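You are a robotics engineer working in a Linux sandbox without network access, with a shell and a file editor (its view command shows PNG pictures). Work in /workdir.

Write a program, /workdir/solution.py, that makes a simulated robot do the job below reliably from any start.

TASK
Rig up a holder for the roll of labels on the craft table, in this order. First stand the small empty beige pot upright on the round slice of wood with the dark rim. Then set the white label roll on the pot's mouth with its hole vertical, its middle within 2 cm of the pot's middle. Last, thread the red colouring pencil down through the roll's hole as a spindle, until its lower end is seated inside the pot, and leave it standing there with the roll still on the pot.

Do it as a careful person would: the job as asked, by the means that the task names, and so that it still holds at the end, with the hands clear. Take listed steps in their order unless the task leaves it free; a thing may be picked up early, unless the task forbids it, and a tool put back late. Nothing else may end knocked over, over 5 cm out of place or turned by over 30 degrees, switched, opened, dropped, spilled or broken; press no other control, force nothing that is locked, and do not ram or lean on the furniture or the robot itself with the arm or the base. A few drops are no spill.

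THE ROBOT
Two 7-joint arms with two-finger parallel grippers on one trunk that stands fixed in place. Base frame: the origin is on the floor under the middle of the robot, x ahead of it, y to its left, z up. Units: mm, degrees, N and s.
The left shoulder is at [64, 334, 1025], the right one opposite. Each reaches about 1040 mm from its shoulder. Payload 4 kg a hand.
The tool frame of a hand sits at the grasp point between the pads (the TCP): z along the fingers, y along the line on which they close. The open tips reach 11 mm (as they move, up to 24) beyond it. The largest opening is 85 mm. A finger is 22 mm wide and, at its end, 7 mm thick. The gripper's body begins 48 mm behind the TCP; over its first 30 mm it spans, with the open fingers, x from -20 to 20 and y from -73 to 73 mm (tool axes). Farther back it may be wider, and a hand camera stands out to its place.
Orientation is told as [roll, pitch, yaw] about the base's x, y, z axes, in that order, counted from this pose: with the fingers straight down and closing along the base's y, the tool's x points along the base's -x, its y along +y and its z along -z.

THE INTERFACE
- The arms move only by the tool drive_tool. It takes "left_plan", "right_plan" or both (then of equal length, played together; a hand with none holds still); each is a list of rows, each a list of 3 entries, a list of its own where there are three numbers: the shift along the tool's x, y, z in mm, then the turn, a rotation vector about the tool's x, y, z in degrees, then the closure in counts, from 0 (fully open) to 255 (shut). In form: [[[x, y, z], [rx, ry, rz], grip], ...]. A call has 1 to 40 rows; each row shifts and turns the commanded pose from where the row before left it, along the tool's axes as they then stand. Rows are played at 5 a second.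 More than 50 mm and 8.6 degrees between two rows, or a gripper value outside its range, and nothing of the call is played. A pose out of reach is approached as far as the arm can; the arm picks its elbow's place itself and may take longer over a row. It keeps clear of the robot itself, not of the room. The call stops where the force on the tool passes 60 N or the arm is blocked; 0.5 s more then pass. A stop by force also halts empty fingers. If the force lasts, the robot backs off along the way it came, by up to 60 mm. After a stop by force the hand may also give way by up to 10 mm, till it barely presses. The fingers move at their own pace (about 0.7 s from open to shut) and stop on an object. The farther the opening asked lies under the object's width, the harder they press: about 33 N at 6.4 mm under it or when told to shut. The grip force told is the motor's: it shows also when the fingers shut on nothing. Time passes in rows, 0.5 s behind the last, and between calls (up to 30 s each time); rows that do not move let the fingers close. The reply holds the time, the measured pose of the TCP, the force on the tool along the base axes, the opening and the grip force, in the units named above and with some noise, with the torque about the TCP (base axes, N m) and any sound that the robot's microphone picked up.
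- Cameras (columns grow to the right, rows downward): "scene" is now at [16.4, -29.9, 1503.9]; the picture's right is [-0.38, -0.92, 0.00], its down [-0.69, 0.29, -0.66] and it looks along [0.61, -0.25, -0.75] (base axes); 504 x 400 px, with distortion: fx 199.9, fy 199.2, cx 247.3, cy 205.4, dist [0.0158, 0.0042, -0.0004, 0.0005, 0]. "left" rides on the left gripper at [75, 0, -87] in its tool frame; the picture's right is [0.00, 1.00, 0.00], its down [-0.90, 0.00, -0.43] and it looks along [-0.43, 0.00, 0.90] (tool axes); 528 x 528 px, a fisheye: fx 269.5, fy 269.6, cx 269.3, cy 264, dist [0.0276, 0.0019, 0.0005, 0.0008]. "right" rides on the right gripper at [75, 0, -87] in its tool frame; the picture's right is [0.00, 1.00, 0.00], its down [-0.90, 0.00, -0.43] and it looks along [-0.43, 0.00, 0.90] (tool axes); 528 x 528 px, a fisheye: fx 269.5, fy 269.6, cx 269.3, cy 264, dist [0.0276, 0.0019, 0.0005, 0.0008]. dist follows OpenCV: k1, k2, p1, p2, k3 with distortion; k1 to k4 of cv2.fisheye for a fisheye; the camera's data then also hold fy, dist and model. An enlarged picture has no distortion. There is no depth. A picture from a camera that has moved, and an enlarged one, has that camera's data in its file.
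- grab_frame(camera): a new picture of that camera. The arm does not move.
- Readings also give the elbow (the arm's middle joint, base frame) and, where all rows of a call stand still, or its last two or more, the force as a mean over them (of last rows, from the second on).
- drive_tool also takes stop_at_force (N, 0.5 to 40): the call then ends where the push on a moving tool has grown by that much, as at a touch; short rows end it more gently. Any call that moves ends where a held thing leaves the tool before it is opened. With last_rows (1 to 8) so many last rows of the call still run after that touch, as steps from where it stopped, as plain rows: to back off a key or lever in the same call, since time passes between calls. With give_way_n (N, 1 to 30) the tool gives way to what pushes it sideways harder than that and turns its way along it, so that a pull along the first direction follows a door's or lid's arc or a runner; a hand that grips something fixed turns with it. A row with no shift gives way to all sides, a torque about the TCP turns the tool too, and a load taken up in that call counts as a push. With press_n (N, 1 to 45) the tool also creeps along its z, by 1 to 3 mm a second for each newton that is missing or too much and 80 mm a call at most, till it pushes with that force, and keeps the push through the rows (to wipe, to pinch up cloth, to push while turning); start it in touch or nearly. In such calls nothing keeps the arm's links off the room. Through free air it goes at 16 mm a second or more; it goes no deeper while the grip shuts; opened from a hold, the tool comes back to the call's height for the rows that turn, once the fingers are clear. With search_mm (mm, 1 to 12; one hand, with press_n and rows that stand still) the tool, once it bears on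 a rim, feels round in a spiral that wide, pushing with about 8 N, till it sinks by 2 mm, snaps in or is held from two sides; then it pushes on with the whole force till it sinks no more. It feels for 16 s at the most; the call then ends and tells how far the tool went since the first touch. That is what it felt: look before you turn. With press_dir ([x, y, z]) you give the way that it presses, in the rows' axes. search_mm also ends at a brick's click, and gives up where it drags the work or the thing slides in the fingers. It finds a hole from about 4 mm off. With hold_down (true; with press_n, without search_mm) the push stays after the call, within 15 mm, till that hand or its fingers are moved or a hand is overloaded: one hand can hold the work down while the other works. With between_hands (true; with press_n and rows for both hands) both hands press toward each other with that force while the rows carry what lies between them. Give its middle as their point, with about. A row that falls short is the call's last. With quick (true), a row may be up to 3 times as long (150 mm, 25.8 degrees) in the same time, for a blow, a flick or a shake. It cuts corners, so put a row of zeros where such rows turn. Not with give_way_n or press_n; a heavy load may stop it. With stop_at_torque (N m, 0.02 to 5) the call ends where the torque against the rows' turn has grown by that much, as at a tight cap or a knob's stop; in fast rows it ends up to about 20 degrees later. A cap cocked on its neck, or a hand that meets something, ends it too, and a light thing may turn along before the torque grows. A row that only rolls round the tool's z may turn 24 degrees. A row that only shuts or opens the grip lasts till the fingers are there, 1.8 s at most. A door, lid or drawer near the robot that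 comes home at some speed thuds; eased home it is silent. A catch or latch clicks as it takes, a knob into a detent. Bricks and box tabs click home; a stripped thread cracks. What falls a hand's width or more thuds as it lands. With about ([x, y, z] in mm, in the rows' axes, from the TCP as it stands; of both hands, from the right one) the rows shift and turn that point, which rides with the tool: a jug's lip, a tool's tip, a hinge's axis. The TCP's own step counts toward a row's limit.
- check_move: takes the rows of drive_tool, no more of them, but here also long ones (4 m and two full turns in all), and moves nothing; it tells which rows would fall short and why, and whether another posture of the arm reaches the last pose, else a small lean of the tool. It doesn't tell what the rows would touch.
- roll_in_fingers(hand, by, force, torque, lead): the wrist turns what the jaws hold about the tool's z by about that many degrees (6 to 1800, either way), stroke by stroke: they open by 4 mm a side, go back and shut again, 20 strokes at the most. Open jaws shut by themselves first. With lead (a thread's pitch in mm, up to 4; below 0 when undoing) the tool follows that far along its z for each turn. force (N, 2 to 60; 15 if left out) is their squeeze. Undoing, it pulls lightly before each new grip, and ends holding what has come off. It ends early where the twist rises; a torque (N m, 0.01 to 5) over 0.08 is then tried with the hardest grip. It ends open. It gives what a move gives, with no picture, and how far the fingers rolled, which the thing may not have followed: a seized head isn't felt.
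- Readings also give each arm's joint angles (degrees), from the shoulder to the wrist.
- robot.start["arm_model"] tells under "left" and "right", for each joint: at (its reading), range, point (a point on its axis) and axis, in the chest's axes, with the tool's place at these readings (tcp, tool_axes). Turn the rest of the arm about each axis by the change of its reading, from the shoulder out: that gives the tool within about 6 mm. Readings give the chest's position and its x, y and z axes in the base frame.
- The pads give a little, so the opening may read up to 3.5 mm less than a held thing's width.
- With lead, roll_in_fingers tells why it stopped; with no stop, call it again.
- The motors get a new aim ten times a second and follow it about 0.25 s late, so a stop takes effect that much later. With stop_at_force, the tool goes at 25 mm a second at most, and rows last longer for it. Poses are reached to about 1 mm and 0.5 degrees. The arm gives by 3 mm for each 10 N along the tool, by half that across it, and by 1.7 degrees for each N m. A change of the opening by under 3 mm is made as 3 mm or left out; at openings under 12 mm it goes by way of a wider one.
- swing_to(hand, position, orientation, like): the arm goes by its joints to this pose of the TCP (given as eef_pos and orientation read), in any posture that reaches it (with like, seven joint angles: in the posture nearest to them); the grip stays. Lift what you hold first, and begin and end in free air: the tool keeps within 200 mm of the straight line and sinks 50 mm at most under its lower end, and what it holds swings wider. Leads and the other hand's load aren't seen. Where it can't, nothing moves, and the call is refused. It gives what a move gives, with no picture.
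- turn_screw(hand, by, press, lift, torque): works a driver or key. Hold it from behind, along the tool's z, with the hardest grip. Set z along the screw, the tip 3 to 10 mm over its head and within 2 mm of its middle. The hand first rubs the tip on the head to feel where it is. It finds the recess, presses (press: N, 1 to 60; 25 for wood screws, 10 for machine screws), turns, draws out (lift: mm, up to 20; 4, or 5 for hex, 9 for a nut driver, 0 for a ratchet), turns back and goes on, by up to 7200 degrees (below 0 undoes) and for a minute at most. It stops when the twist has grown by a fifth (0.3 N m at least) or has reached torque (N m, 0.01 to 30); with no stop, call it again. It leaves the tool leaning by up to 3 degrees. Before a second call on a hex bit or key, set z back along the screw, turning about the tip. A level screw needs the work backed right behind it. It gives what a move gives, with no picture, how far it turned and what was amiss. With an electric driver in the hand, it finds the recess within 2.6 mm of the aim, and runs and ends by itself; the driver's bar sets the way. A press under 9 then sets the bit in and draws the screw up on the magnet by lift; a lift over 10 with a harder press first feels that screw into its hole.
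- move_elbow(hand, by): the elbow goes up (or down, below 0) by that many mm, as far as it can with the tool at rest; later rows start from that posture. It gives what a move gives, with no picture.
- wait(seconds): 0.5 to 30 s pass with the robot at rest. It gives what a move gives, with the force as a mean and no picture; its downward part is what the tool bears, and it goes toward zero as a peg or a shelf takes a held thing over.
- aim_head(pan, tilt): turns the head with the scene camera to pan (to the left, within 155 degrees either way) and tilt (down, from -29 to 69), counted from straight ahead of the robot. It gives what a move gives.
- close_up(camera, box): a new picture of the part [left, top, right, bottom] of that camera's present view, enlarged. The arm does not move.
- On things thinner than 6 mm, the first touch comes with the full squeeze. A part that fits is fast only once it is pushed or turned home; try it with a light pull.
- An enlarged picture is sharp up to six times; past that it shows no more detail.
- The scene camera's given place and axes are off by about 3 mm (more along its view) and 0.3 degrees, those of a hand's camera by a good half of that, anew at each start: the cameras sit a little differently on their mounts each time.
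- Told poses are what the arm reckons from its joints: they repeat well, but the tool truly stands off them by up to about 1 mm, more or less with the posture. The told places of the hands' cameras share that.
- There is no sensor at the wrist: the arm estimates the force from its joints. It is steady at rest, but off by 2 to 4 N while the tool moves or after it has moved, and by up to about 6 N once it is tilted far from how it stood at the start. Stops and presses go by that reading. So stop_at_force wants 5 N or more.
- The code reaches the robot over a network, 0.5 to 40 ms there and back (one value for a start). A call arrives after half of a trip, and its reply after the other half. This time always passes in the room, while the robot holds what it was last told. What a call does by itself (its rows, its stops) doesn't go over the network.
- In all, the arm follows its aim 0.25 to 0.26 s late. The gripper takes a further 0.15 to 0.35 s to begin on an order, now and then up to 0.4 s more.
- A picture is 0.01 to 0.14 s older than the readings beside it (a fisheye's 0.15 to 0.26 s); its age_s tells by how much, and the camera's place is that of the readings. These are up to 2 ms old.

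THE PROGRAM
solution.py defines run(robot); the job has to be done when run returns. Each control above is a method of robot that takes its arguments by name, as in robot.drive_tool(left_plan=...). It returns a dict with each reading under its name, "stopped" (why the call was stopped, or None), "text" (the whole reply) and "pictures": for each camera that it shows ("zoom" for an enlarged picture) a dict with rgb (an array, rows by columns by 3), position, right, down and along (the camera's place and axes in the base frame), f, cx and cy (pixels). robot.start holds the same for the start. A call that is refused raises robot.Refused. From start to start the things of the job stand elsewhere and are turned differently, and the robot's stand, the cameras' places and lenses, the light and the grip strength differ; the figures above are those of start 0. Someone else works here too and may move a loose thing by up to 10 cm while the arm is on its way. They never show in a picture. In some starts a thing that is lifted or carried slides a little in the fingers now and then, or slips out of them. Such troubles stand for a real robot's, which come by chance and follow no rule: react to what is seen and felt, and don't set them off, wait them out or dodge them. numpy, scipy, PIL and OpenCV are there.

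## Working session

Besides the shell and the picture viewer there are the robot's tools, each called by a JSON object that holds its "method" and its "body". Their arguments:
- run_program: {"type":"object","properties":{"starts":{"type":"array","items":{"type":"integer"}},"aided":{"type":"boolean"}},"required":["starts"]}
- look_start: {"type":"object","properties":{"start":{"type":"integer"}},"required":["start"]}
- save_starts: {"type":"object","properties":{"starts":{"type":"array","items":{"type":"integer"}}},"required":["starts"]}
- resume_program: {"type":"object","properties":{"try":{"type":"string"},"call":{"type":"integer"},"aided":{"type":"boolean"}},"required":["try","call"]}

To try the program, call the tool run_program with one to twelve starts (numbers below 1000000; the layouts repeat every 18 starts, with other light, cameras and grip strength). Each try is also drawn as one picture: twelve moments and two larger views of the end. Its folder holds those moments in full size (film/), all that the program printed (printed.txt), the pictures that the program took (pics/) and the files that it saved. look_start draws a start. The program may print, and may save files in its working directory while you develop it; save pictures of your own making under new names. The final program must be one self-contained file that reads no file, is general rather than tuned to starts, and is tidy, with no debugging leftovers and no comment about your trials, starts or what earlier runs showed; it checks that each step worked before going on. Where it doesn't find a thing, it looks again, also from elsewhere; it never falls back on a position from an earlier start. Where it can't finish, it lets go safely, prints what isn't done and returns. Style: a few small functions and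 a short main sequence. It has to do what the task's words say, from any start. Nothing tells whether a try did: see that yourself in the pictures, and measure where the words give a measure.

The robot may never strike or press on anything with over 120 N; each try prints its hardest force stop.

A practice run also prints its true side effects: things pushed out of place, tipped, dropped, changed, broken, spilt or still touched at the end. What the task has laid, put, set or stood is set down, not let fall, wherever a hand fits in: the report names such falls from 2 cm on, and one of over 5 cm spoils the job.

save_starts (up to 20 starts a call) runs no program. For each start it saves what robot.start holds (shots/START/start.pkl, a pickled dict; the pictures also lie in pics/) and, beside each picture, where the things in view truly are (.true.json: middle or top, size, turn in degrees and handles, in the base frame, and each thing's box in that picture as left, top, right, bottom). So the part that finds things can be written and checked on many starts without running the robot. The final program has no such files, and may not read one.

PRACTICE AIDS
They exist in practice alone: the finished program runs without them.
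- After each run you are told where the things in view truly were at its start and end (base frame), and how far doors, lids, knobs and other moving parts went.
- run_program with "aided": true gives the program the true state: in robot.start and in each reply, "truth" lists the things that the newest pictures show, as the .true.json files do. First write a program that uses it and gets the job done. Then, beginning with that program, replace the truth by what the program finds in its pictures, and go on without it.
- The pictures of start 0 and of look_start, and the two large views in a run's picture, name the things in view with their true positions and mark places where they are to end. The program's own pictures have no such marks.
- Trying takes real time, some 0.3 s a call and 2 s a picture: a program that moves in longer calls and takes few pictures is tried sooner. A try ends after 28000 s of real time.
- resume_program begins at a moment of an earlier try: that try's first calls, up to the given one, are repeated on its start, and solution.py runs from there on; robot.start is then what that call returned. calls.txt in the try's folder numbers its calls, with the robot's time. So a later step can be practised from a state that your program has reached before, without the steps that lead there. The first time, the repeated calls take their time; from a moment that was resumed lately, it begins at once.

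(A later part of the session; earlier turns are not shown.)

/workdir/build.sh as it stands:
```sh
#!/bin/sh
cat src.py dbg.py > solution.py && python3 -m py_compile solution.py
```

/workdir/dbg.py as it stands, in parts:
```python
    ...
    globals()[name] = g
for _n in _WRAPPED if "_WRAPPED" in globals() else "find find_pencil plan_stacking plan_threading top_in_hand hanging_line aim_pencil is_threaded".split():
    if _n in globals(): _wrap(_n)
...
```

```bash
cd /workdir && sed -n 285,480p src.py
```

```text
    def strain(self, pose):
        """0 for an easy pose, 1 near a joint's end or where fingers that point inward drop the elbow outward."""
        elbow, _, bend, twist = self.posture(pose)[3:]
        inward = np.sin(np.radians(pose[4])) * np.sin(np.radians(self.bearing(pose) - pose[3])) * self.side
        return max(0, (36 - elbow) / 18, (elbow - 122) / 18, (bend - 98) / 16, (abs(twist) - 160) / 15,
                   (inward - 0.35) / 0.25)

    def raised(self, pose, z):
        """The pose at height z, leant and drawn toward the shoulder as far as the arm needs."""
        pose, inward = at_height(pose, z), unit(at_height(self.shoulder - pose[:3], 0))
        for _ in range(30):
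            joints = self.posture(pose)
            if joints[5] < 98 and joints[3] > 34:
                break
            pose[:3] += 10 * inward
            pose[4] += 3 * (joints[5] > 98) * np.cos(np.radians(pose[3] - self.bearing(pose)))
        return pose

    def rows(self, poses):
        at, frame, rows = self.pose[:3], self.axes, []
        for pose in poses:
            turn = Rotation.from_matrix(frame.T @ axes(pose)).as_rotvec(degrees=True)
            rows.append([(frame.T @ (pose[:3] - at)).tolist(), turn.tolist(), self.closure])
            at, frame = pose[:3], axes(pose)
        return {self.name + "_plan": rows}

    def get_ready(self, path):
        """Swing to above the path's start; give whether all of the path is in reach from there."""
        self.swing(self.raised(path[0], SWING))
        poses = subdivided([self.pose, *path], 400, 40)
        return "fall short" not in self.robot.check_move(**self.rows(poses[1:]))["text"]

    def move(self, goal, step=40.0, **options):
        """Go straight to the goal, easing in and out, and come to rest; give why it stopped, or None."""
        self.trail.append(self.pose)
        way = goal - self.pose
        count = int(np.ceil(1.5 * max(np.linalg.norm(way[:3]) / step, np.hypot(*way[3:]) / 7, 0.5)))
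        share = np.minimum(np.arange(1, count + 2) / count, 1)
        poses = self.pose + np.outer(share**2 * (3 - 2 * share), way)
        for first in range(0, len(poses), 40):
            stopped = self.read(self.robot.drive_tool(**self.rows(poses[first:first + 40]), **options))
            if stopped:
                return stopped
        return None

    def follow(self, *path, step=40.0, **options):
        for pose in path:
            stopped = self.move(pose, step, **options)
            require(not stopped, f"the {self.name} hand was stopped: {stopped}")
            require(np.linalg.norm(self.pose[:3] - pose[:3]) < 8, f"the {self.name} hand fell short")

    def feel_down(self, z):
        """Sink gently to height z or to a touch; give whether it touched."""
        return bool(self.move(at_height(self.pose, z), 1.2, stop_at_force=6))

    def swing(self, pose):
        turn = Rotation.from_matrix(axes(pose) * [-1, 1, -1]).as_euler("xyz", degrees=True)
        self.read(self.robot.swing_to(hand=self.name, position=pose[:3].tolist(), orientation=turn.tolist(),
                                      like=self.posture(pose).tolist()))

    def grip(self, opening):
        self.closure, self.trail = int(np.clip(round(255 * (1 - opening / FULL_OPENING)), 0, 255)), []
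        self.read(self.robot.drive_tool(**{self.name + "_plan": [[[0, 0, 0], [0, 0, 0], self.closure]]}))

    def set_down(self):
        """Lower the held thing right here until it is borne, and let go."""
        self.feel_down(self.trail[0][2] - 2 if self.trail else self.pose[2])
        self.grip(self.width + 20)

    def park(self):
        """Take back what is held the way it came, leave upward, and take the post for watching the table."""
        if self.holds:
            for pose in self.trail[:0:-1]:
                self.move(pose, 15)
            self.set_down()
        if np.linalg.norm(self.pose - self.post) > 5:
            if self.pose[2] < SWING - 20:
                self.move(self.raised(self.pose, min(self.pose[2] + 70, SWING)), 20)
                self.move(self.raised(self.pose, SWING))
            if self.closure:
                self.grip(FULL_OPENING)
            try:
                self.swing(self.post)
            except self.robot.Refused:
                self.move(self.post)


def hand_balls(opening):
    """Balls (x, y, z, radius) in the tool frame that cover fingers, gripper, cameras and wrist."""
    finger = [(opening / 2 + 4, 8, 11), (opening / 2 + 9, -15, 14), (opening / 4 + 35, -42, 18), (50, -68, 20)]
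    trunk = [(0, 0, -z, radius) for z, radius in ((70, 28), (105, 40), (150, 47), (200, 47), (255, 50), (310, 55))]
    return np.array([(0, side * y, z, radius) for side in (1, -1) for y, z, radius in finger]
                    + trunk + [(65, 0, -90, 28), (50, 0, -165, 40)])


def cost(hand, path, balls, obstacles):
    """How hard a path is on the arm, and how near it brings the balls to the obstacles."""
    centres = [pose[:3] + balls[:, :3] @ axes(pose).T for pose in subdivided(path, 25, 15)]
    gaps = obstacles.query(centres, distance_upper_bound=90)[0].min(0) - balls[:, 3]
    return 2 * max(map(hand.strain, path)) ** 3 + np.sum(np.maximum(1 - gaps / 25, 0) ** 3)


# ---------------------------------------------------------------- the table as a whole

class Bench:
    """The robot's hands and cameras, and where the things were last seen."""

    def __init__(self, robot):
        self.robot = robot
        self.hands = [Hand(robot, "left"), Hand(robot, "right")]
        self.tops, self.pencil, self.clutter, self.tried = {}, None, None, Counter()
        self.park()
        robot.aim_head(pan=0, tilt=46)
        self.posts = [self.snap(camera) for camera in ("scene", "left", "right")]

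    def park(self):
        for hand in self.hands:
            hand.park()

    def snap(self, camera):
        return dict(self.robot.grab_frame(camera=camera)["pictures"][camera], camera=camera)

    def watch(self, centre, reach, busy=None):
        """Enlarged views of the space round centre from the head and from the hands that are not busy."""
        views = []
        for post in self.posts:
            if busy is None or post["camera"] != busy.name:
                pixels, _ = project(post, centre + reach * np.vstack([SPOKES, UP * 0.7, UP * -0.7]))
                box = np.clip([pixels.min(0), pixels.max(0)], 0, post["rgb"].shape[1::-1]).astype(int).ravel()
                reply = self.robot.close_up(camera=post["camera"], box=box.tolist())
                views.append(dict(reply["pictures"]["zoom"], camera=post["camera"]))
        return views

    def overfly(self, outlook):
        """Views of the table from above, by both hands."""
        views = []
        for hand in self.hands:
            for ahead, aside in outlook:
                hand.swing(np.array([ahead, aside * hand.side, OVERFLY, -15 * hand.side, 20]))
                views.append(self.snap(hand.name))
            hand.park()
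        return views

    def seek(self, thing, views, z, near=WORK_MIDDLE, reach=WORK_REACH):
        """Look for the thing's top at height z and note where it is; give whether it was found."""
        top = find(thing, views, at_height(near, z), reach)
        if top is not None:
            self.tops[thing.name] = top
        return top is not None

    def take_stock(self, doubts):
        """Find the things, with each doubt from other places above; give how many of the steps are done."""
        views = self.watch(at_height(WORK_MIDDLE, TABLE + 30), WORK_REACH)
        if doubts:
            views += self.overfly(OUTLOOKS[(doubts - 1) % len(OUTLOOKS)])
        self.pencil = find_pencil(views, WORK_MIDDLE, WORK_REACH)
        if POT.name in self.tops and self.seek(ROLL, views, ROLL_TOP, self.tops[POT.name], 50):
            require(apart(self.tops[ROLL.name], self.tops[POT.name]) < 18, "the label roll is off the pot's middle")
            done = 3 if self.pencil is None and is_threaded(self) else 2
        else:
            require(self.seek(ROLL, views, TABLE + ROLL.height), "the label roll is not to be seen upright")
            require(self.seek(POT, views, POT_TOP - ROUND.height / 2), "the pot is not to be seen upright")
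            pot = self.tops[POT.name]
            require(self.seek(COVERED_ROUND, views, ROUND_TOP, pot, 50) or self.seek(ROUND, views, ROUND_TOP),
                    "the wood round is not to be seen")
            offset = apart(pot, self.tops[ROUND.name])
            pot[2] = POT_TOP if offset < ROUND.radius else TABLE + POT.height
            done = int(offset < ROUND.radius / 2)
        if doubts:
            self.clutter = self.without_things(map_clutter(views))
        return done

    def without_things(self, points):
        for thing in (ROUND, POT, ROLL):
            points = points[apart(points, self.tops[thing.name]) > thing.radius + 22]
        if self.pencil is not None:
            line = np.linspace(*self.pencil, 30)
            points = points[apart(points[:, None], line).min(1) > 14]
        return points

    def choose(self, plans, otherwise):
        """Make ready for the cheapest plan in reach, rather one not yet tried; give its hand and choices."""
        def price(plan):
            return plan.cost + 0.2 * self.tried[plan.hand, plan.kind[0]] + 0.2 * self.tried[plan.hand, plan.kind]

        for plan in sorted(plans, key=price)[:6]:
            self.tried.update([(plan.hand, plan.kind[0]), (plan.hand, plan.kind)])
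            if plan.hand.get_ready(plan.path):
                return plan.hand, plan.choices
            plan.hand.park()
        raise Setback(otherwise)

    def obstacles(self, *things):
        """The clutter and the walls of these round things."""
        walls = [self.tops[thing.name] + thing.radius * SPOKES - depth * UP
```

```bash
cd /workdir && sed -i 's/"find find_pencil plan_stacking/"find find_again find_pencil plan_stacking/' dbg.py && ./build.sh && cp src.py src_b013.py
```

```text
(no output)
```

{"method": "run_program", "body": {"starts": [31,32,33,34,35,36,37,38,39,40,41,42], "aided": false}}

```text
start 31: the program ran to its end; ended at 209 s after 125 calls; force stops 0; side effects: none; picture: runs/013_start31/film.png
truly, at the start (base frame, mm): stir stick pot middle [693.0, 45.0, 900.0], turned 126.0 degrees; wood round middle [658.0, -109.0, 864.0], turned 170.0 degrees; label roll middle [541.0, -152.0, 890.0], turned -74.0 degrees; colouring pencil middle [489.0, 139.0, 863.0], turned -82.0 degrees; pencil sharpener crank middle [323.0, 120.0, 954.0], turned to 0.0 degrees (shut 0.0, open 360.0); pencil sharpener middle [390.0, 120.0, 922.0], turned 0.0 degrees; gold foil seal middle [360.0, 270.0, 874.0], turned 180.0 degrees; gold foil seal middle [420.0, 270.0, 874.0], turned 180.0 degrees; foil seal rack middle [420.0, 270.0, 867.0], turned 180.0 degrees; gold foil seal middle [480.0, 270.0, 874.0], turned 180.0 degrees; colouring pencil middle [589.0, 131.0, 863.0], turned 180.0 degrees; colouring pencil middle [589.0, 103.0, 863.0], turned 180.0 degrees; seal embosser lever middle [390.0, 515.0, 993.0], turned to -0.0 degrees (shut 0.0, open 55.0); greeting card middle [637.0, 235.0, 874.0], turned 180.0 degrees
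truly, at the end (base frame, mm): stir stick pot middle [659.0, -110.0, 908.0], turned 115.0 degrees; wood round middle [658.0, -109.0, 864.0], turned 170.0 degrees; label roll middle [660.0, -109.0, 978.0], turned -34.0 degrees; colouring pencil middle [659.0, -106.0, 951.0], turned 120.0 degrees; seal embosser lever middle [390.0, 515.0, 993.0], turned to -0.0 degrees (shut 0.0, open 55.0); seal embosser middle [390.0, 470.0, 888.0], turned 0.0 degrees; roller embosser crank middle [730.0, 356.0, 995.0], turned to 0.0 degrees (shut 0.0, open 360.0); gold foil seal middle [420.0, 270.0, 874.0], turned 180.0 degrees; gold foil seal middle [480.0, 270.0, 874.0], turned 180.0 degrees; foil seal rack middle [420.0, 270.0, 867.0], turned 180.0 degrees; roller embosser roller middle [730.0, 470.0, 923.0], turned to -0.0 degrees (shut 0.0, open 360.0); gold foil seal middle [360.0, 270.0, 874.0], turned 180.0 degrees; roller embosser middle [730.0, 470.0, 927.0], turned 90.0 degrees
truly, parts that move: pencil sharpener crank turns from 0 (shut) to 360 (open) degrees: 0 at the start, 0 to 0 on the way, 0 at the end; seal embosser lever turns from 0 (shut) to 55 (open) degrees: -0 at the start, -0 to -0 on the way, -0 at the end; roller embosser crank turns from 0 (shut) to 360 (open) degrees: 0 at the start, 0 to 0 on the way, 0 at the end; roller embosser roller turns from 0 (shut) to 360 (open) degrees: -0 at the start, -0 to -0 on the way, -0 at the end
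The holder is rigged.

start 32: the program ran to its end; ended at 292 s after 167 calls; force stops 0; side effects: none; picture: runs/013_start32/film.png
truly, at the start (base frame, mm): stir stick pot middle [973.0, -124.0, 900.0], turned -46.0 degrees; wood round middle [711.0, -8.0, 864.0], turned -139.0 degrees; label roll middle [436.0, -68.0, 890.0], turned -94.0 degrees; colouring pencil middle [499.0, 159.0, 863.0], turned 93.0 degrees; pencil sharpener crank middle [323.0, 120.0, 954.0], turned to 0.0 degrees (shut 0.0, open 360.0); pencil sharpener middle [390.0, 120.0, 922.0], turned 0.0 degrees; gold foil seal middle [420.0, 270.0, 874.0], turned 180.0 degrees; gold foil seal middle [480.0, 270.0, 874.0], turned 180.0 degrees; gold foil seal middle [360.0, 270.0, 874.0], turned 180.0 degrees; foil seal rack middle [420.0, 270.0, 867.0], turned 180.0 degrees; colouring pencil middle [589.0, 131.0, 863.0], turned 180.0 degrees; colouring pencil middle [589.0, 103.0, 863.0], turned 180.0 degrees; greeting card middle [637.0, 235.0, 874.0], turned 180.0 degrees; seal embosser lever middle [390.0, 515.0, 993.0], turned to -0.0 degrees (shut 0.0, open 55.0); roller embosser crank middle [730.0, 356.0, 995.0], turned to 0.0 degrees (shut 0.0, open 360.0); seal embosser middle [390.0, 470.0, 888.0], turned 0.0 degrees
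truly, at the end (base frame, mm): stir stick pot middle [711.0, -9.0, 908.0], turned -33.0 degrees; wood round middle [711.0, -8.0, 864.0], turned -139.0 degrees; label roll middle [710.0, -8.0, 978.0], turned -75.0 degrees; colouring pencil middle [707.0, -8.0, 951.0], turned 152.0 degrees; seal embosser lever middle [390.0, 515.0, 993.0], turned to -0.0 degrees (shut 0.0, open 55.0); seal embosser middle [390.0, 470.0, 888.0], turned 0.0 degrees; roller embosser crank middle [730.0, 356.0, 995.0], turned to 0.0 degrees (shut 0.0, open 360.0); gold foil seal middle [420.0, 270.0, 874.0], turned 180.0 degrees; gold foil seal middle [480.0, 270.0, 874.0], turned 180.0 degrees; roller embosser roller middle [730.0, 470.0, 923.0], turned to -0.0 degrees (shut 0.0, open 360.0); foil seal rack middle [420.0, 270.0, 867.0], turned 180.0 degrees; gold foil seal middle [360.0, 270.0, 874.0], turned 180.0 degrees; roller embosser middle [730.0, 470.0, 927.0], turned 90.0 degrees
truly, parts that move: pencil sharpener crank turns from 0 (shut) to 360 (open) degrees: 0 at the start, 0 to 0 on the way, 0 at the end; seal embosser lever turns from 0 (shut) to 55 (open) degrees: -0 at the start, -0 to -0 on the way, -0 at the end; roller embosser crank turns from 0 (shut) to 360 (open) degrees: 0 at the start, 0 to 0 on the way, 0 at the end; roller embosser roller turns from 0 (shut) to 360 (open) degrees: -0 at the start, -0 to -0 on the way, -0 at the end
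Setback: the fingers missed the pencil
The holder is rigged.

start 33: the program ran to its end; ended at 216 s after 129 calls; force stops 0; side effects: none; picture: runs/013_start33/film.png
truly, at the start (base frame, mm): stir stick pot middle [764.0, 64.0, 900.0], turned -11.0 degrees; wood round middle [668.0, -78.0, 864.0], turned -61.0 degrees; label roll middle [482.0, -111.0, 890.0], turned -167.0 degrees; colouring pencil middle [578.0, -8.0, 863.0], turned -78.0 degrees; pencil sharpener crank middle [323.0, 170.0, 954.0], turned to 0.0 degrees (shut 0.0, open 360.0); pencil sharpener middle [390.0, 170.0, 922.0], turned 0.0 degrees; gold foil seal middle [420.0, 320.0, 874.0], turned -180.0 degrees; gold foil seal middle [360.0, 320.0, 874.0], turned -180.0 degrees; gold foil seal middle [480.0, 320.0, 874.0], turned -180.0 degrees; foil seal rack middle [420.0, 320.0, 867.0], turned -180.0 degrees; colouring pencil middle [589.0, 181.0, 863.0], turned -180.0 degrees; colouring pencil middle [589.0, 153.0, 863.0], turned -180.0 degrees; greeting card middle [637.0, 285.0, 874.0], turned -180.0 degrees; seal embosser lever middle [390.0, 565.0, 993.0], turned to -0.0 degrees (shut 0.0, open 55.0); roller embosser crank middle [730.0, 406.0, 995.0], turned to 0.0 degrees (shut 0.0, open 360.0); seal embosser middle [390.0, 520.0, 888.0], turned 0.0 degrees
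truly, at the end (base frame, mm): stir stick pot middle [668.0, -77.0, 908.0], turned -18.0 degrees; wood round middle [668.0, -78.0, 864.0], turned -61.0 degrees; label roll middle [669.0, -77.0, 978.0], turned -155.0 degrees; colouring pencil middle [669.0, -77.0, 951.0], turned -35.0 degrees; seal embosser lever middle [390.0, 565.0, 993.0], turned to -0.0 degrees (shut 0.0, open 55.0); seal embosser middle [390.0, 520.0, 888.0], turned 0.0 degrees; roller embosser crank middle [730.0, 406.0, 995.0], turned to 0.0 degrees (shut 0.0, open 360.0); gold foil seal middle [480.0, 320.0, 874.0], turned -180.0 degrees; gold foil seal middle [420.0, 320.0, 874.0], turned -180.0 degrees; foil seal rack middle [420.0, 320.0, 867.0], turned -180.0 degrees; gold foil seal middle [360.0, 320.0, 874.0], turned -180.0 degrees; roller embosser roller middle [730.0, 520.0, 923.0], turned to -0.0 degrees (shut 0.0, open 360.0); pencil sharpener crank middle [323.0, 170.0, 954.0], turned to 0.0 degrees (shut 0.0, open 360.0); roller embosser middle [730.0, 520.0, 927.0], turned 90.0 degrees; greeting card middle [637.0, 285.0, 874.0], turned -180.0 degrees; pencil sharpener middle [390.0, 170.0, 922.0], turned 0.0 degrees
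truly, parts that move: pencil sharpener crank turns from 0 (shut) to 360 (open) degrees: 0 at the start, 0 to 0 on the way, 0 at the end; seal embosser lever turns from 0 (shut) to 55 (open) degrees: -0 at the start, -0 to -0 on the way, -0 at the end; roller embosser crank turns from 0 (shut) to 360 (open) degrees: 0 at the start, 0 to 0 on the way, 0 at the end; roller embosser roller turns from 0 (shut) to 360 (open) degrees: -0 at the start, -0 to -0 on the way, -0 at the end
The holder is rigged.

start 34: the program ran to its end; ended at 302 s after 164 calls; force stops 0; side effects: none; picture: runs/013_start34/film.png
truly, at the start (base frame, mm): stir stick pot middle [961.0, -120.0, 900.0], turned -108.0 degrees; wood round middle [693.0, -78.0, 864.0], turned -177.0 degrees; label roll middle [589.0, -1.0, 890.0], turned 114.0 degrees; colouring pencil middle [610.0, 100.0, 863.0], turned 176.0 degrees; pencil sharpener crank middle [323.0, 170.0, 954.0], turned to 0.0 degrees (shut 0.0, open 360.0); pencil sharpener middle [390.0, 170.0, 922.0], turned 0.0 degrees; gold foil seal middle [360.0, 320.0, 874.0], turned 180.0 degrees; gold foil seal middle [420.0, 320.0, 874.0], turned 180.0 degrees; foil seal rack middle [420.0, 320.0, 867.0], turned 180.0 degrees; gold foil seal middle [480.0, 320.0, 874.0], turned 180.0 degrees; colouring pencil middle [589.0, 153.0, 863.0], turned 180.0 degrees; colouring pencil middle [589.0, 181.0, 863.0], turned 180.0 degrees
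truly, at the end (base frame, mm): stir stick pot middle [692.0, -79.0, 908.0], turned -103.0 degrees; wood round middle [693.0, -78.0, 864.0], turned -177.0 degrees; label roll middle [692.0, -79.0, 978.0], turned 113.0 degrees; colouring pencil middle [696.0, -80.0, 951.0], turned 12.0 degrees; seal embosser lever middle [390.0, 565.0, 993.0], turned to -0.0 degrees (shut 0.0, open 55.0); seal embosser middle [390.0, 520.0, 888.0], turned 0.0 degrees; roller embosser crank middle [730.0, 406.0, 995.0], turned to 0.0 degrees (shut 0.0, open 360.0); gold foil seal middle [480.0, 320.0, 874.0], turned 180.0 degrees; gold foil seal middle [420.0, 320.0, 874.0], turned 180.0 degrees; foil seal rack middle [420.0, 320.0, 867.0], turned 180.0 degrees; gold foil seal middle [360.0, 320.0, 874.0], turned 180.0 degrees; roller embosser roller middle [730.0, 520.0, 923.0], turned to -0.0 degrees (shut 0.0, open 360.0); pencil sharpener crank middle [323.0, 170.0, 954.0], turned to 0.0 degrees (shut 0.0, open 360.0); roller embosser middle [730.0, 520.0, 927.0], turned 90.0 degrees; greeting card middle [637.0, 285.0, 874.0], turned 180.0 degrees; pencil sharpener middle [390.0, 170.0, 922.0], turned 0.0 degrees
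truly, parts that move: pencil sharpener crank turns from 0 (shut) to 360 (open) degrees: 0 at the start, 0 to 0 on the way, 0 at the end; seal embosser lever turns from 0 (shut) to 55 (open) degrees: -0 at the start, -0 to -0 on the way, -0 at the end; roller embosser crank turns from 0 (shut) to 360 (open) degrees: 0 at the start, 0 to 0 on the way, 0 at the end; roller embosser roller turns from 0 (shut) to 360 (open) degrees: -0 at the start, -0 to -0 on the way, -0 at the end
Setback: the left hand was stopped: stopped in row 5 (left hand): the held thing left the tool; the commanded pose is now the measured one
The holder is rigged.

start 35: the program ran to its end; ended at 294 s after 170 calls; force stops 0; side effects: none; picture: runs/013_start35/film.png
truly, at the start (base frame, mm): stir stick pot middle [781.0, -113.0, 900.0], turned 87.0 degrees; wood round middle [910.0, -76.0, 864.0], turned -47.0 degrees; label roll middle [434.0, -23.0, 890.0], turned -110.0 degrees; colouring pencil middle [577.0, 17.0, 863.0], turned 6.0 degrees; pencil sharpener crank middle [323.0, 120.0, 954.0], turned to 0.0 degrees (shut 0.0, open 360.0); pencil sharpener middle [390.0, 120.0, 922.0], turned 0.0 degrees; gold foil seal middle [420.0, 270.0, 874.0], turned 180.0 degrees; gold foil seal middle [480.0, 270.0, 874.0], turned 180.0 degrees; foil seal rack middle [420.0, 270.0, 867.0], turned 180.0 degrees; gold foil seal middle [360.0, 270.0, 874.0], turned 180.0 degrees; colouring pencil middle [589.0, 131.0, 863.0], turned 180.0 degrees; colouring pencil middle [589.0, 103.0, 863.0], turned 180.0 degrees; greeting card middle [637.0, 235.0, 874.0], turned 180.0 degrees; seal embosser lever middle [390.0, 515.0, 993.0], turned to -0.0 degrees (shut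 0.0, open 55.0); greeting card middle [740.0, 235.0, 874.0], turned 180.0 degrees; foam dauber middle [770.0, 100.0, 910.0], turned 180.0 degrees
truly, at the end (base frame, mm): stir stick pot middle [911.0, -77.0, 908.0], turned 87.0 degrees; wood round middle [910.0, -76.0, 864.0], turned -47.0 degrees; label roll middle [910.0, -77.0, 978.0], turned -136.0 degrees; colouring pencil middle [910.0, -75.0, 951.0], turned 107.0 degrees; seal embosser lever middle [390.0, 515.0, 993.0], turned to -0.0 degrees (shut 0.0, open 55.0); seal embosser middle [390.0, 470.0, 888.0], turned 0.0 degrees; roller embosser crank middle [730.0, 356.0, 995.0], turned to 0.0 degrees (shut 0.0, open 360.0); gold foil seal middle [480.0, 270.0, 874.0], turned 180.0 degrees; gold foil seal middle [420.0, 270.0, 874.0], turned 180.0 degrees; roller embosser roller middle [730.0, 470.0, 923.0], turned to -0.0 degrees (shut 0.0, open 360.0); foil seal rack middle [420.0, 270.0, 867.0], turned 180.0 degrees; gold foil seal middle [360.0, 270.0, 874.0], turned 180.0 degrees; roller embosser middle [730.0, 470.0, 927.0], turned 90.0 degrees
truly, parts that move: pencil sharpener crank turns from 0 (shut) to 360 (open) degrees: 0 at the start, 0 to 0 on the way, 0 at the end; seal embosser lever turns from 0 (shut) to 55 (open) degrees: -0 at the start, -0 to -0 on the way, -0 at the end; roller embosser roller turns from 0 (shut) to 360 (open) degrees: -0 at the start, -0 to -0 on the way, -0 at the end; roller embosser crank turns from 0 (shut) to 360 (open) degrees: 0 at the start, 0 to 0 on the way, 0 at the end
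Setback: the fingers missed the pencil
The holder is rigged.

start 36: the program ran to its end; ended at 435 s after 228 calls; force stops 0; side effects: wood round was pushed out of place; picture: runs/013_start36/film.png
truly, at the start (base frame, mm): stir stick pot middle [874.0, -225.0, 900.0], turned -111.0 degrees; wood round middle [669.0, -209.0, 864.0], turned -174.0 degrees; label roll middle [425.0, -78.0, 890.0], turned 43.0 degrees; colouring pencil middle [600.0, -68.0, 863.0], turned 11.0 degrees; pencil sharpener crank middle [323.0, 70.0, 954.0], turned to 0.0 degrees (shut 0.0, open 360.0); pencil sharpener middle [390.0, 70.0, 922.0], turned 0.0 degrees; gold foil seal middle [360.0, 220.0, 874.0], turned 180.0 degrees; gold foil seal middle [420.0, 220.0, 874.0], turned 180.0 degrees; foil seal rack middle [420.0, 220.0, 867.0], turned 180.0 degrees; gold foil seal middle [480.0, 220.0, 874.0], turned 180.0 degrees; colouring pencil middle [589.0, 53.0, 863.0], turned 180.0 degrees; colouring pencil middle [589.0, 81.0, 863.0], turned 180.0 degrees; greeting card middle [637.0, 185.0, 874.0], turned 180.0 degrees; seal embosser lever middle [390.0, 465.0, 993.0], turned to -0.0 degrees (shut 0.0, open 55.0); seal embosser middle [390.0, 420.0, 888.0], turned 0.0 degrees
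truly, at the end (base frame, mm): stir stick pot middle [611.0, -215.0, 908.0], turned -115.0 degrees; wood round middle [610.0, -216.0, 864.0], turned 175.0 degrees; label roll middle [612.0, -216.0, 978.0], turned 31.0 degrees; colouring pencil middle [612.0, -217.0, 951.0], turned 152.0 degrees; seal embosser lever middle [390.0, 465.0, 993.0], turned to -0.0 degrees (shut 0.0, open 55.0); seal embosser middle [390.0, 420.0, 888.0], turned 0.0 degrees; roller embosser crank middle [730.0, 306.0, 995.0], turned to 0.0 degrees (shut 0.0, open 360.0); roller embosser roller middle [730.0, 420.0, 923.0], turned to -0.0 degrees (shut 0.0, open 360.0); roller embosser middle [730.0, 420.0, 927.0], turned 90.0 degrees; gold foil seal middle [480.0, 220.0, 874.0], turned 180.0 degrees; gold foil seal middle [420.0, 220.0, 874.0], turned 180.0 degrees; foil seal rack middle [420.0, 220.0, 867.0], turned 180.0 degrees; gold foil seal middle [360.0, 220.0, 874.0], turned 180.0 degrees
truly, parts that move: pencil sharpener crank turns from 0 (shut) to 360 (open) degrees: 0 at the start, 0 to 0 on the way, 0 at the end; seal embosser lever turns from 0 (shut) to 55 (open) degrees: -0 at the start, -0 to -0 on the way, -0 at the end; roller embosser crank turns from 0 (shut) to 360 (open) degrees: 0 at the start, 0 to 0 on the way, 0 at the end; roller embosser roller turns from 0 (shut) to 360 (open) degrees: -0 at the start, -0 to -0 on the way, -0 at the end
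Setback: the pot is not to be seen where it was
Setback: the pot slid in the fingers
Setback: the pot slid in the fingers
The holder is rigged.

start 37: the program ran to its end; ended at 469 s after 241 calls; force stops 0; side effects: none; picture: runs/013_start37/film.png
truly, at the start (base frame, mm): stir stick pot middle [691.0, -262.0, 900.0], turned 58.0 degrees; wood round middle [674.0, -16.0, 864.0], turned 113.0 degrees; label roll middle [650.0, 277.0, 890.0], turned 60.0 degrees; colouring pencil middle [615.0, 185.0, 863.0], turned 5.0 degrees; colouring pencil middle [803.0, 111.0, 863.0], turned 90.0 degrees
truly, at the end (base frame, mm): stir stick pot middle [673.0, -15.0, 908.0], turned 77.0 degrees; wood round middle [674.0, -16.0, 864.0], turned 113.0 degrees; label roll middle [674.0, -16.0, 978.0], turned 41.0 degrees; colouring pencil middle [672.0, -14.0, 951.0], turned 151.0 degrees
truly, parts that move: pencil sharpener crank turns from 0 (shut) to 360 (open) degrees: 0 at the start, 0 to 0 on the way, 0 at the end; roller embosser crank turns from 0 (shut) to 360 (open) degrees: 0 at the start, 0 to 0 on the way, 0 at the end
Setback: the pot slid in the fingers
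Setback: the pot slid in the fingers
Setback: the pot slid in the fingers
Setback: the pot slid in the fingers
The holder is rigged.

start 38: the program ran to its end; ended at 420 s after 219 calls; force stops 0; side effects: none; picture: runs/013_start38/film.png
truly, at the start (base frame, mm): stir stick pot middle [806.0, 16.0, 900.0], turned 7.0 degrees; wood round middle [643.0, -2.0, 864.0], turned 94.0 degrees; label roll middle [656.0, -163.0, 890.0], turned -72.0 degrees; colouring pencil middle [471.0, -77.0, 863.0], turned -132.0 degrees; pencil sharpener crank middle [323.0, 120.0, 954.0], turned to 0.0 degrees (shut 0.0, open 360.0); pencil sharpener middle [390.0, 120.0, 922.0], turned 0.0 degrees; gold foil seal middle [420.0, 270.0, 874.0], turned 180.0 degrees; gold foil seal middle [480.0, 270.0, 874.0], turned 180.0 degrees; foil seal rack middle [420.0, 270.0, 867.0], turned 180.0 degrees; gold foil seal middle [360.0, 270.0, 874.0], turned 180.0 degrees; colouring pencil middle [589.0, 131.0, 863.0], turned 180.0 degrees; colouring pencil middle [589.0, 103.0, 863.0], turned 180.0 degrees; greeting card middle [637.0, 235.0, 874.0], turned 180.0 degrees; roller embosser crank middle [730.0, 356.0, 995.0], turned to 0.0 degrees (shut 0.0, open 360.0); seal embosser lever middle [390.0, 515.0, 993.0], turned to -0.0 degrees (shut 0.0, open 55.0); greeting card middle [740.0, 235.0, 874.0], turned 180.0 degrees
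truly, at the end (base frame, mm): stir stick pot middle [643.0, -1.0, 908.0], turned -2.0 degrees; wood round middle [643.0, -2.0, 864.0], turned 94.0 degrees; label roll middle [643.0, 0.0, 978.0], turned -46.0 degrees; colouring pencil middle [645.0, -1.0, 951.0], turned -82.0 degrees; seal embosser lever middle [390.0, 515.0, 993.0], turned to -0.0 degrees (shut 0.0, open 55.0); seal embosser middle [390.0, 470.0, 888.0], turned 0.0 degrees; roller embosser crank middle [730.0, 356.0, 995.0], turned to 0.0 degrees (shut 0.0, open 360.0); gold foil seal middle [420.0, 270.0, 874.0], turned 180.0 degrees; gold foil seal middle [480.0, 270.0, 874.0], turned 180.0 degrees; roller embosser roller middle [730.0, 470.0, 923.0], turned to -0.0 degrees (shut 0.0, open 360.0); foil seal rack middle [420.0, 270.0, 867.0], turned 180.0 degrees; gold foil seal middle [360.0, 270.0, 874.0], turned 180.0 degrees; roller embosser middle [730.0, 470.0, 927.0], turned 90.0 degrees
truly, parts that move: pencil sharpener crank turns from 0 (shut) to 360 (open) degrees: 0 at the start, 0 to 0 on the way, 0 at the end; roller embosser crank turns from 0 (shut) to 360 (open) degrees: 0 at the start, 0 to 0 on the way, 0 at the end; seal embosser lever turns from 0 (shut) to 55 (open) degrees: -0 at the start, -0 to -0 on the way, -0 at the end; roller embosser roller turns from 0 (shut) to 360 (open) degrees: -0 at the start, -0 to -0 on the way, -0 at the end
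Setback: the label roll slid in the fingers
Setback: the left hand was stopped: stopped in row 5 (left hand): the held thing left the tool; the commanded pose is now the measured one
Setback: the pencil is not to be seen where it was
The holder is rigged.

start 39: the program ran to its end; ended at 286 s after 166 calls; force stops 0; side effects: none; picture: runs/013_start39/film.png
truly, at the start (base frame, mm): stir stick pot middle [875.0, 16.0, 900.0], turned 120.0 degrees; wood round middle [667.0, -43.0, 864.0], turned 4.0 degrees; label roll middle [430.0, 14.0, 890.0], turned -82.0 degrees; colouring pencil middle [665.0, 52.0, 863.0], turned 7.0 degrees; pencil sharpener crank middle [323.0, 170.0, 954.0], turned to 0.0 degrees (shut 0.0, open 360.0); pencil sharpener middle [390.0, 170.0, 922.0], turned 0.0 degrees; gold foil seal middle [360.0, 320.0, 874.0], turned 180.0 degrees; gold foil seal middle [420.0, 320.0, 874.0], turned 180.0 degrees; foil seal rack middle [420.0, 320.0, 867.0], turned 180.0 degrees; gold foil seal middle [480.0, 320.0, 874.0], turned 180.0 degrees; colouring pencil middle [589.0, 153.0, 863.0], turned 180.0 degrees; colouring pencil middle [589.0, 181.0, 863.0], turned 180.0 degrees
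truly, at the end (base frame, mm): stir stick pot middle [665.0, -43.0, 908.0], turned 124.0 degrees; wood round middle [667.0, -43.0, 864.0], turned 4.0 degrees; label roll middle [665.0, -43.0, 978.0], turned -108.0 degrees; colouring pencil middle [663.0, -43.0, 951.0], turned 179.0 degrees; seal embosser lever middle [390.0, 565.0, 993.0], turned to -0.0 degrees (shut 0.0, open 55.0); seal embosser middle [390.0, 520.0, 888.0], turned 0.0 degrees; roller embosser crank middle [730.0, 406.0, 995.0], turned to 0.0 degrees (shut 0.0, open 360.0); gold foil seal middle [480.0, 320.0, 874.0], turned 180.0 degrees; gold foil seal middle [420.0, 320.0, 874.0], turned 180.0 degrees; foil seal rack middle [420.0, 320.0, 867.0], turned 180.0 degrees; gold foil seal middle [360.0, 320.0, 874.0], turned 180.0 degrees; roller embosser roller middle [730.0, 520.0, 923.0], turned to -0.0 degrees (shut 0.0, open 360.0); pencil sharpener crank middle [323.0, 170.0, 954.0], turned to 0.0 degrees (shut 0.0, open 360.0); roller embosser middle [730.0, 520.0, 927.0], turned 90.0 degrees; greeting card middle [637.0, 285.0, 874.0], turned 180.0 degrees; pencil sharpener middle [390.0, 170.0, 922.0], turned 0.0 degrees
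truly, parts that move: pencil sharpener crank turns from 0 (shut) to 360 (open) degrees: 0 at the start, 0 to 0 on the way, 0 at the end; seal embosser lever turns from 0 (shut) to 55 (open) degrees: -0 at the start, -0 to -0 on the way, -0 at the end; roller embosser crank turns from 0 (shut) to 360 (open) degrees: 0 at the start, 0 to 0 on the way, 0 at the end; roller embosser roller turns from 0 (shut) to 360 (open) degrees: -0 at the start, -0 to -0 on the way, -0 at the end
Setback: the pot slid in the fingers
The holder is rigged.

start 40: the program ran to its end; ended at 292 s after 168 calls; force stops 0; side effects: none; picture: runs/013_start40/film.png
truly, at the start (base frame, mm): stir stick pot middle [977.0, -63.0, 900.0], turned -130.0 degrees; wood round middle [823.0, -216.0, 864.0], turned 80.0 degrees; label roll middle [546.0, -172.0, 890.0], turned 118.0 degrees; colouring pencil middle [669.0, -11.0, 863.0], turned -36.0 degrees; pencil sharpener crank middle [323.0, 70.0, 954.0], turned to 0.0 degrees (shut 0.0, open 360.0); pencil sharpener middle [390.0, 70.0, 922.0], turned 0.0 degrees; gold foil seal middle [360.0, 220.0, 874.0], turned 180.0 degrees; gold foil seal middle [420.0, 220.0, 874.0], turned 180.0 degrees; foil seal rack middle [420.0, 220.0, 867.0], turned 180.0 degrees; gold foil seal middle [480.0, 220.0, 874.0], turned 180.0 degrees; colouring pencil middle [589.0, 81.0, 863.0], turned 180.0 degrees; colouring pencil middle [589.0, 53.0, 863.0], turned 180.0 degrees; greeting card middle [637.0, 185.0, 874.0], turned 180.0 degrees; seal embosser lever middle [390.0, 465.0, 993.0], turned to -0.0 degrees (shut 0.0, open 55.0)
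truly, at the end (base frame, mm): stir stick pot middle [822.0, -215.0, 908.0], turned -138.0 degrees; wood round middle [823.0, -216.0, 864.0], turned 80.0 degrees; label roll middle [822.0, -215.0, 978.0], turned 109.0 degrees; colouring pencil middle [819.0, -212.0, 951.0], turned 128.0 degrees; seal embosser lever middle [390.0, 465.0, 993.0], turned to -0.0 degrees (shut 0.0, open 55.0); seal embosser middle [390.0, 420.0, 888.0], turned 0.0 degrees; roller embosser crank middle [730.0, 306.0, 995.0], turned to 0.0 degrees (shut 0.0, open 360.0); roller embosser roller middle [730.0, 420.0, 923.0], turned to -0.0 degrees (shut 0.0, open 360.0); roller embosser middle [730.0, 420.0, 927.0], turned 90.0 degrees; gold foil seal middle [420.0, 220.0, 874.0], turned 180.0 degrees; gold foil seal middle [480.0, 220.0, 874.0], turned 180.0 degrees; foil seal rack middle [420.0, 220.0, 867.0], turned 180.0 degrees; gold foil seal middle [360.0, 220.0, 874.0], turned 180.0 degrees
truly, parts that move: pencil sharpener crank turns from 0 (shut) to 360 (open) degrees: 0 at the start, 0 to 0 on the way, 0 at the end; seal embosser lever turns from 0 (shut) to 55 (open) degrees: -0 at the start, -0 to -0 on the way, -0 at the end; roller embosser crank turns from 0 (shut) to 360 (open) degrees: 0 at the start, 0 to 0 on the way, 0 at the end; roller embosser roller turns from 0 (shut) to 360 (open) degrees: -0 at the start, -0 to -0 on the way, -0 at the end
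Setback: the fingers missed the pencil
The holder is rigged.

start 41: the program ran to its end; ended at 433 s after 229 calls; force stops 0; side effects: none; picture: runs/013_start41/film.png
truly, at the start (base frame, mm): stir stick pot middle [939.0, -72.0, 900.0], turned -62.0 degrees; wood round middle [628.0, -154.0, 864.0], turned -88.0 degrees; label roll middle [352.0, -58.0, 890.0], turned -30.0 degrees; colouring pencil middle [496.0, -62.0, 863.0], turned -80.0 degrees; pencil sharpener crank middle [323.0, 70.0, 954.0], turned to 0.0 degrees (shut 0.0, open 360.0); pencil sharpener middle [390.0, 70.0, 922.0], turned 0.0 degrees; gold foil seal middle [360.0, 220.0, 874.0], turned 180.0 degrees; gold foil seal middle [420.0, 220.0, 874.0], turned 180.0 degrees; foil seal rack middle [420.0, 220.0, 867.0], turned 180.0 degrees; gold foil seal middle [480.0, 220.0, 874.0], turned 180.0 degrees; seal embosser lever middle [390.0, 465.0, 993.0], turned to -0.0 degrees (shut 0.0, open 55.0); colouring pencil middle [589.0, 81.0, 863.0], turned 180.0 degrees; colouring pencil middle [589.0, 53.0, 863.0], turned 180.0 degrees; greeting card middle [637.0, 185.0, 874.0], turned 180.0 degrees; seal embosser middle [390.0, 420.0, 888.0], turned 0.0 degrees
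truly, at the end (base frame, mm): stir stick pot middle [628.0, -155.0, 908.0], turned -34.0 degrees; wood round middle [628.0, -154.0, 864.0], turned -88.0 degrees; label roll middle [630.0, -156.0, 978.0], turned -86.0 degrees; colouring pencil middle [629.0, -158.0, 951.0], turned -100.0 degrees; seal embosser lever middle [390.0, 465.0, 993.0], turned to -0.0 degrees (shut 0.0, open 55.0); seal embosser middle [390.0, 420.0, 888.0], turned 0.0 degrees; roller embosser crank middle [730.0, 306.0, 995.0], turned to 0.0 degrees (shut 0.0, open 360.0); roller embosser roller middle [730.0, 420.0, 923.0], turned to -0.0 degrees (shut 0.0, open 360.0); roller embosser middle [730.0, 420.0, 927.0], turned 90.0 degrees; gold foil seal middle [480.0, 220.0, 874.0], turned 180.0 degrees; gold foil seal middle [420.0, 220.0, 874.0], turned 180.0 degrees; foil seal rack middle [420.0, 220.0, 867.0], turned 180.0 degrees; gold foil seal middle [360.0, 220.0, 874.0], turned 180.0 degrees
truly, parts that move: pencil sharpener crank turns from 0 (shut) to 360 (open) degrees: 0 at the start, 0 to 0 on the way, 0 at the end; seal embosser lever turns from 0 (shut) to 55 (open) degrees: -0 at the start, -0 to -0 on the way, -0 at the end; roller embosser crank turns from 0 (shut) to 360 (open) degrees: 0 at the start, 0 to 0 on the way, 0 at the end; roller embosser roller turns from 0 (shut) to 360 (open) degrees: -0 at the start, -0 to -0 on the way, -0 at the end
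Setback: the pot slid in the fingers
Setback: the pot is not to be seen where it was
Setback: the left hand was stopped: stopped in row 5 (left hand): the held thing left the tool; the commanded pose is now the measured one
The holder is rigged.

start 42: the program ran to its end; ended at 213 s after 136 calls; force stops 0; side effects: none; picture: runs/013_start42/film.png
truly, at the start (base frame, mm): stir stick pot middle [924.0, 41.0, 900.0], turned 139.0 degrees; wood round middle [771.0, -84.0, 864.0], turned -102.0 degrees; label roll middle [404.0, -66.0, 890.0], turned 121.0 degrees; colouring pencil middle [601.0, -44.0, 863.0], turned 43.0 degrees; pencil sharpener crank middle [373.0, 170.0, 954.0], turned to 0.0 degrees (shut 0.0, open 360.0); pencil sharpener middle [440.0, 170.0, 922.0], turned 0.0 degrees; gold foil seal middle [410.0, 320.0, 874.0], turned 180.0 degrees; gold foil seal middle [470.0, 320.0, 874.0], turned 180.0 degrees; foil seal rack middle [470.0, 320.0, 867.0], turned 180.0 degrees; gold foil seal middle [530.0, 320.0, 874.0], turned 180.0 degrees; colouring pencil middle [639.0, 181.0, 863.0], turned 180.0 degrees; colouring pencil middle [639.0, 153.0, 863.0], turned 180.0 degrees; greeting card middle [687.0, 285.0, 874.0], turned 180.0 degrees; seal embosser lever middle [440.0, 565.0, 993.0], turned to -0.0 degrees (shut 0.0, open 55.0); seal embosser middle [440.0, 520.0, 888.0], turned 0.0 degrees
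truly, at the end (base frame, mm): stir stick pot middle [771.0, -84.0, 908.0], turned 127.0 degrees; wood round middle [771.0, -84.0, 864.0], turned -102.0 degrees; label roll middle [770.0, -84.0, 978.0], turned 155.0 degrees; colouring pencil middle [769.0, -83.0, 951.0], turned 34.0 degrees; seal embosser lever middle [440.0, 565.0, 993.0], turned to -0.0 degrees (shut 0.0, open 55.0); seal embosser middle [440.0, 520.0, 888.0], turned 0.0 degrees; gold foil seal middle [470.0, 320.0, 874.0], turned 180.0 degrees; gold foil seal middle [410.0, 320.0, 874.0], turned 180.0 degrees; gold foil seal middle [530.0, 320.0, 874.0], turned 180.0 degrees; foil seal rack middle [470.0, 320.0, 867.0], turned 180.0 degrees; roller embosser crank middle [780.0, 406.0, 995.0], turned to 0.0 degrees (shut 0.0, open 360.0); pencil sharpener crank middle [373.0, 170.0, 954.0], turned to 0.0 degrees (shut 0.0, open 360.0); pencil sharpener middle [440.0, 170.0, 922.0], turned 0.0 degrees; roller embosser roller middle [780.0, 520.0, 923.0], turned to -0.0 degrees (shut 0.0, open 360.0)
truly, parts that move: pencil sharpener crank turns from 0 (shut) to 360 (open) degrees: 0 at the start, 0 to 0 on the way, 0 at the end; seal embosser lever turns from 0 (shut) to 55 (open) degrees: -0 at the start, -0 to -0 on the way, -0 at the end; roller embosser roller turns from 0 (shut) to 360 (open) degrees: -0 at the start, -0 to -0 on the way, -0 at the end; roller embosser crank turns from 0 (shut) to 360 (open) degrees: 0 at the start, 0 to 0 on the way, 0 at the end
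The holder is rigged.
```

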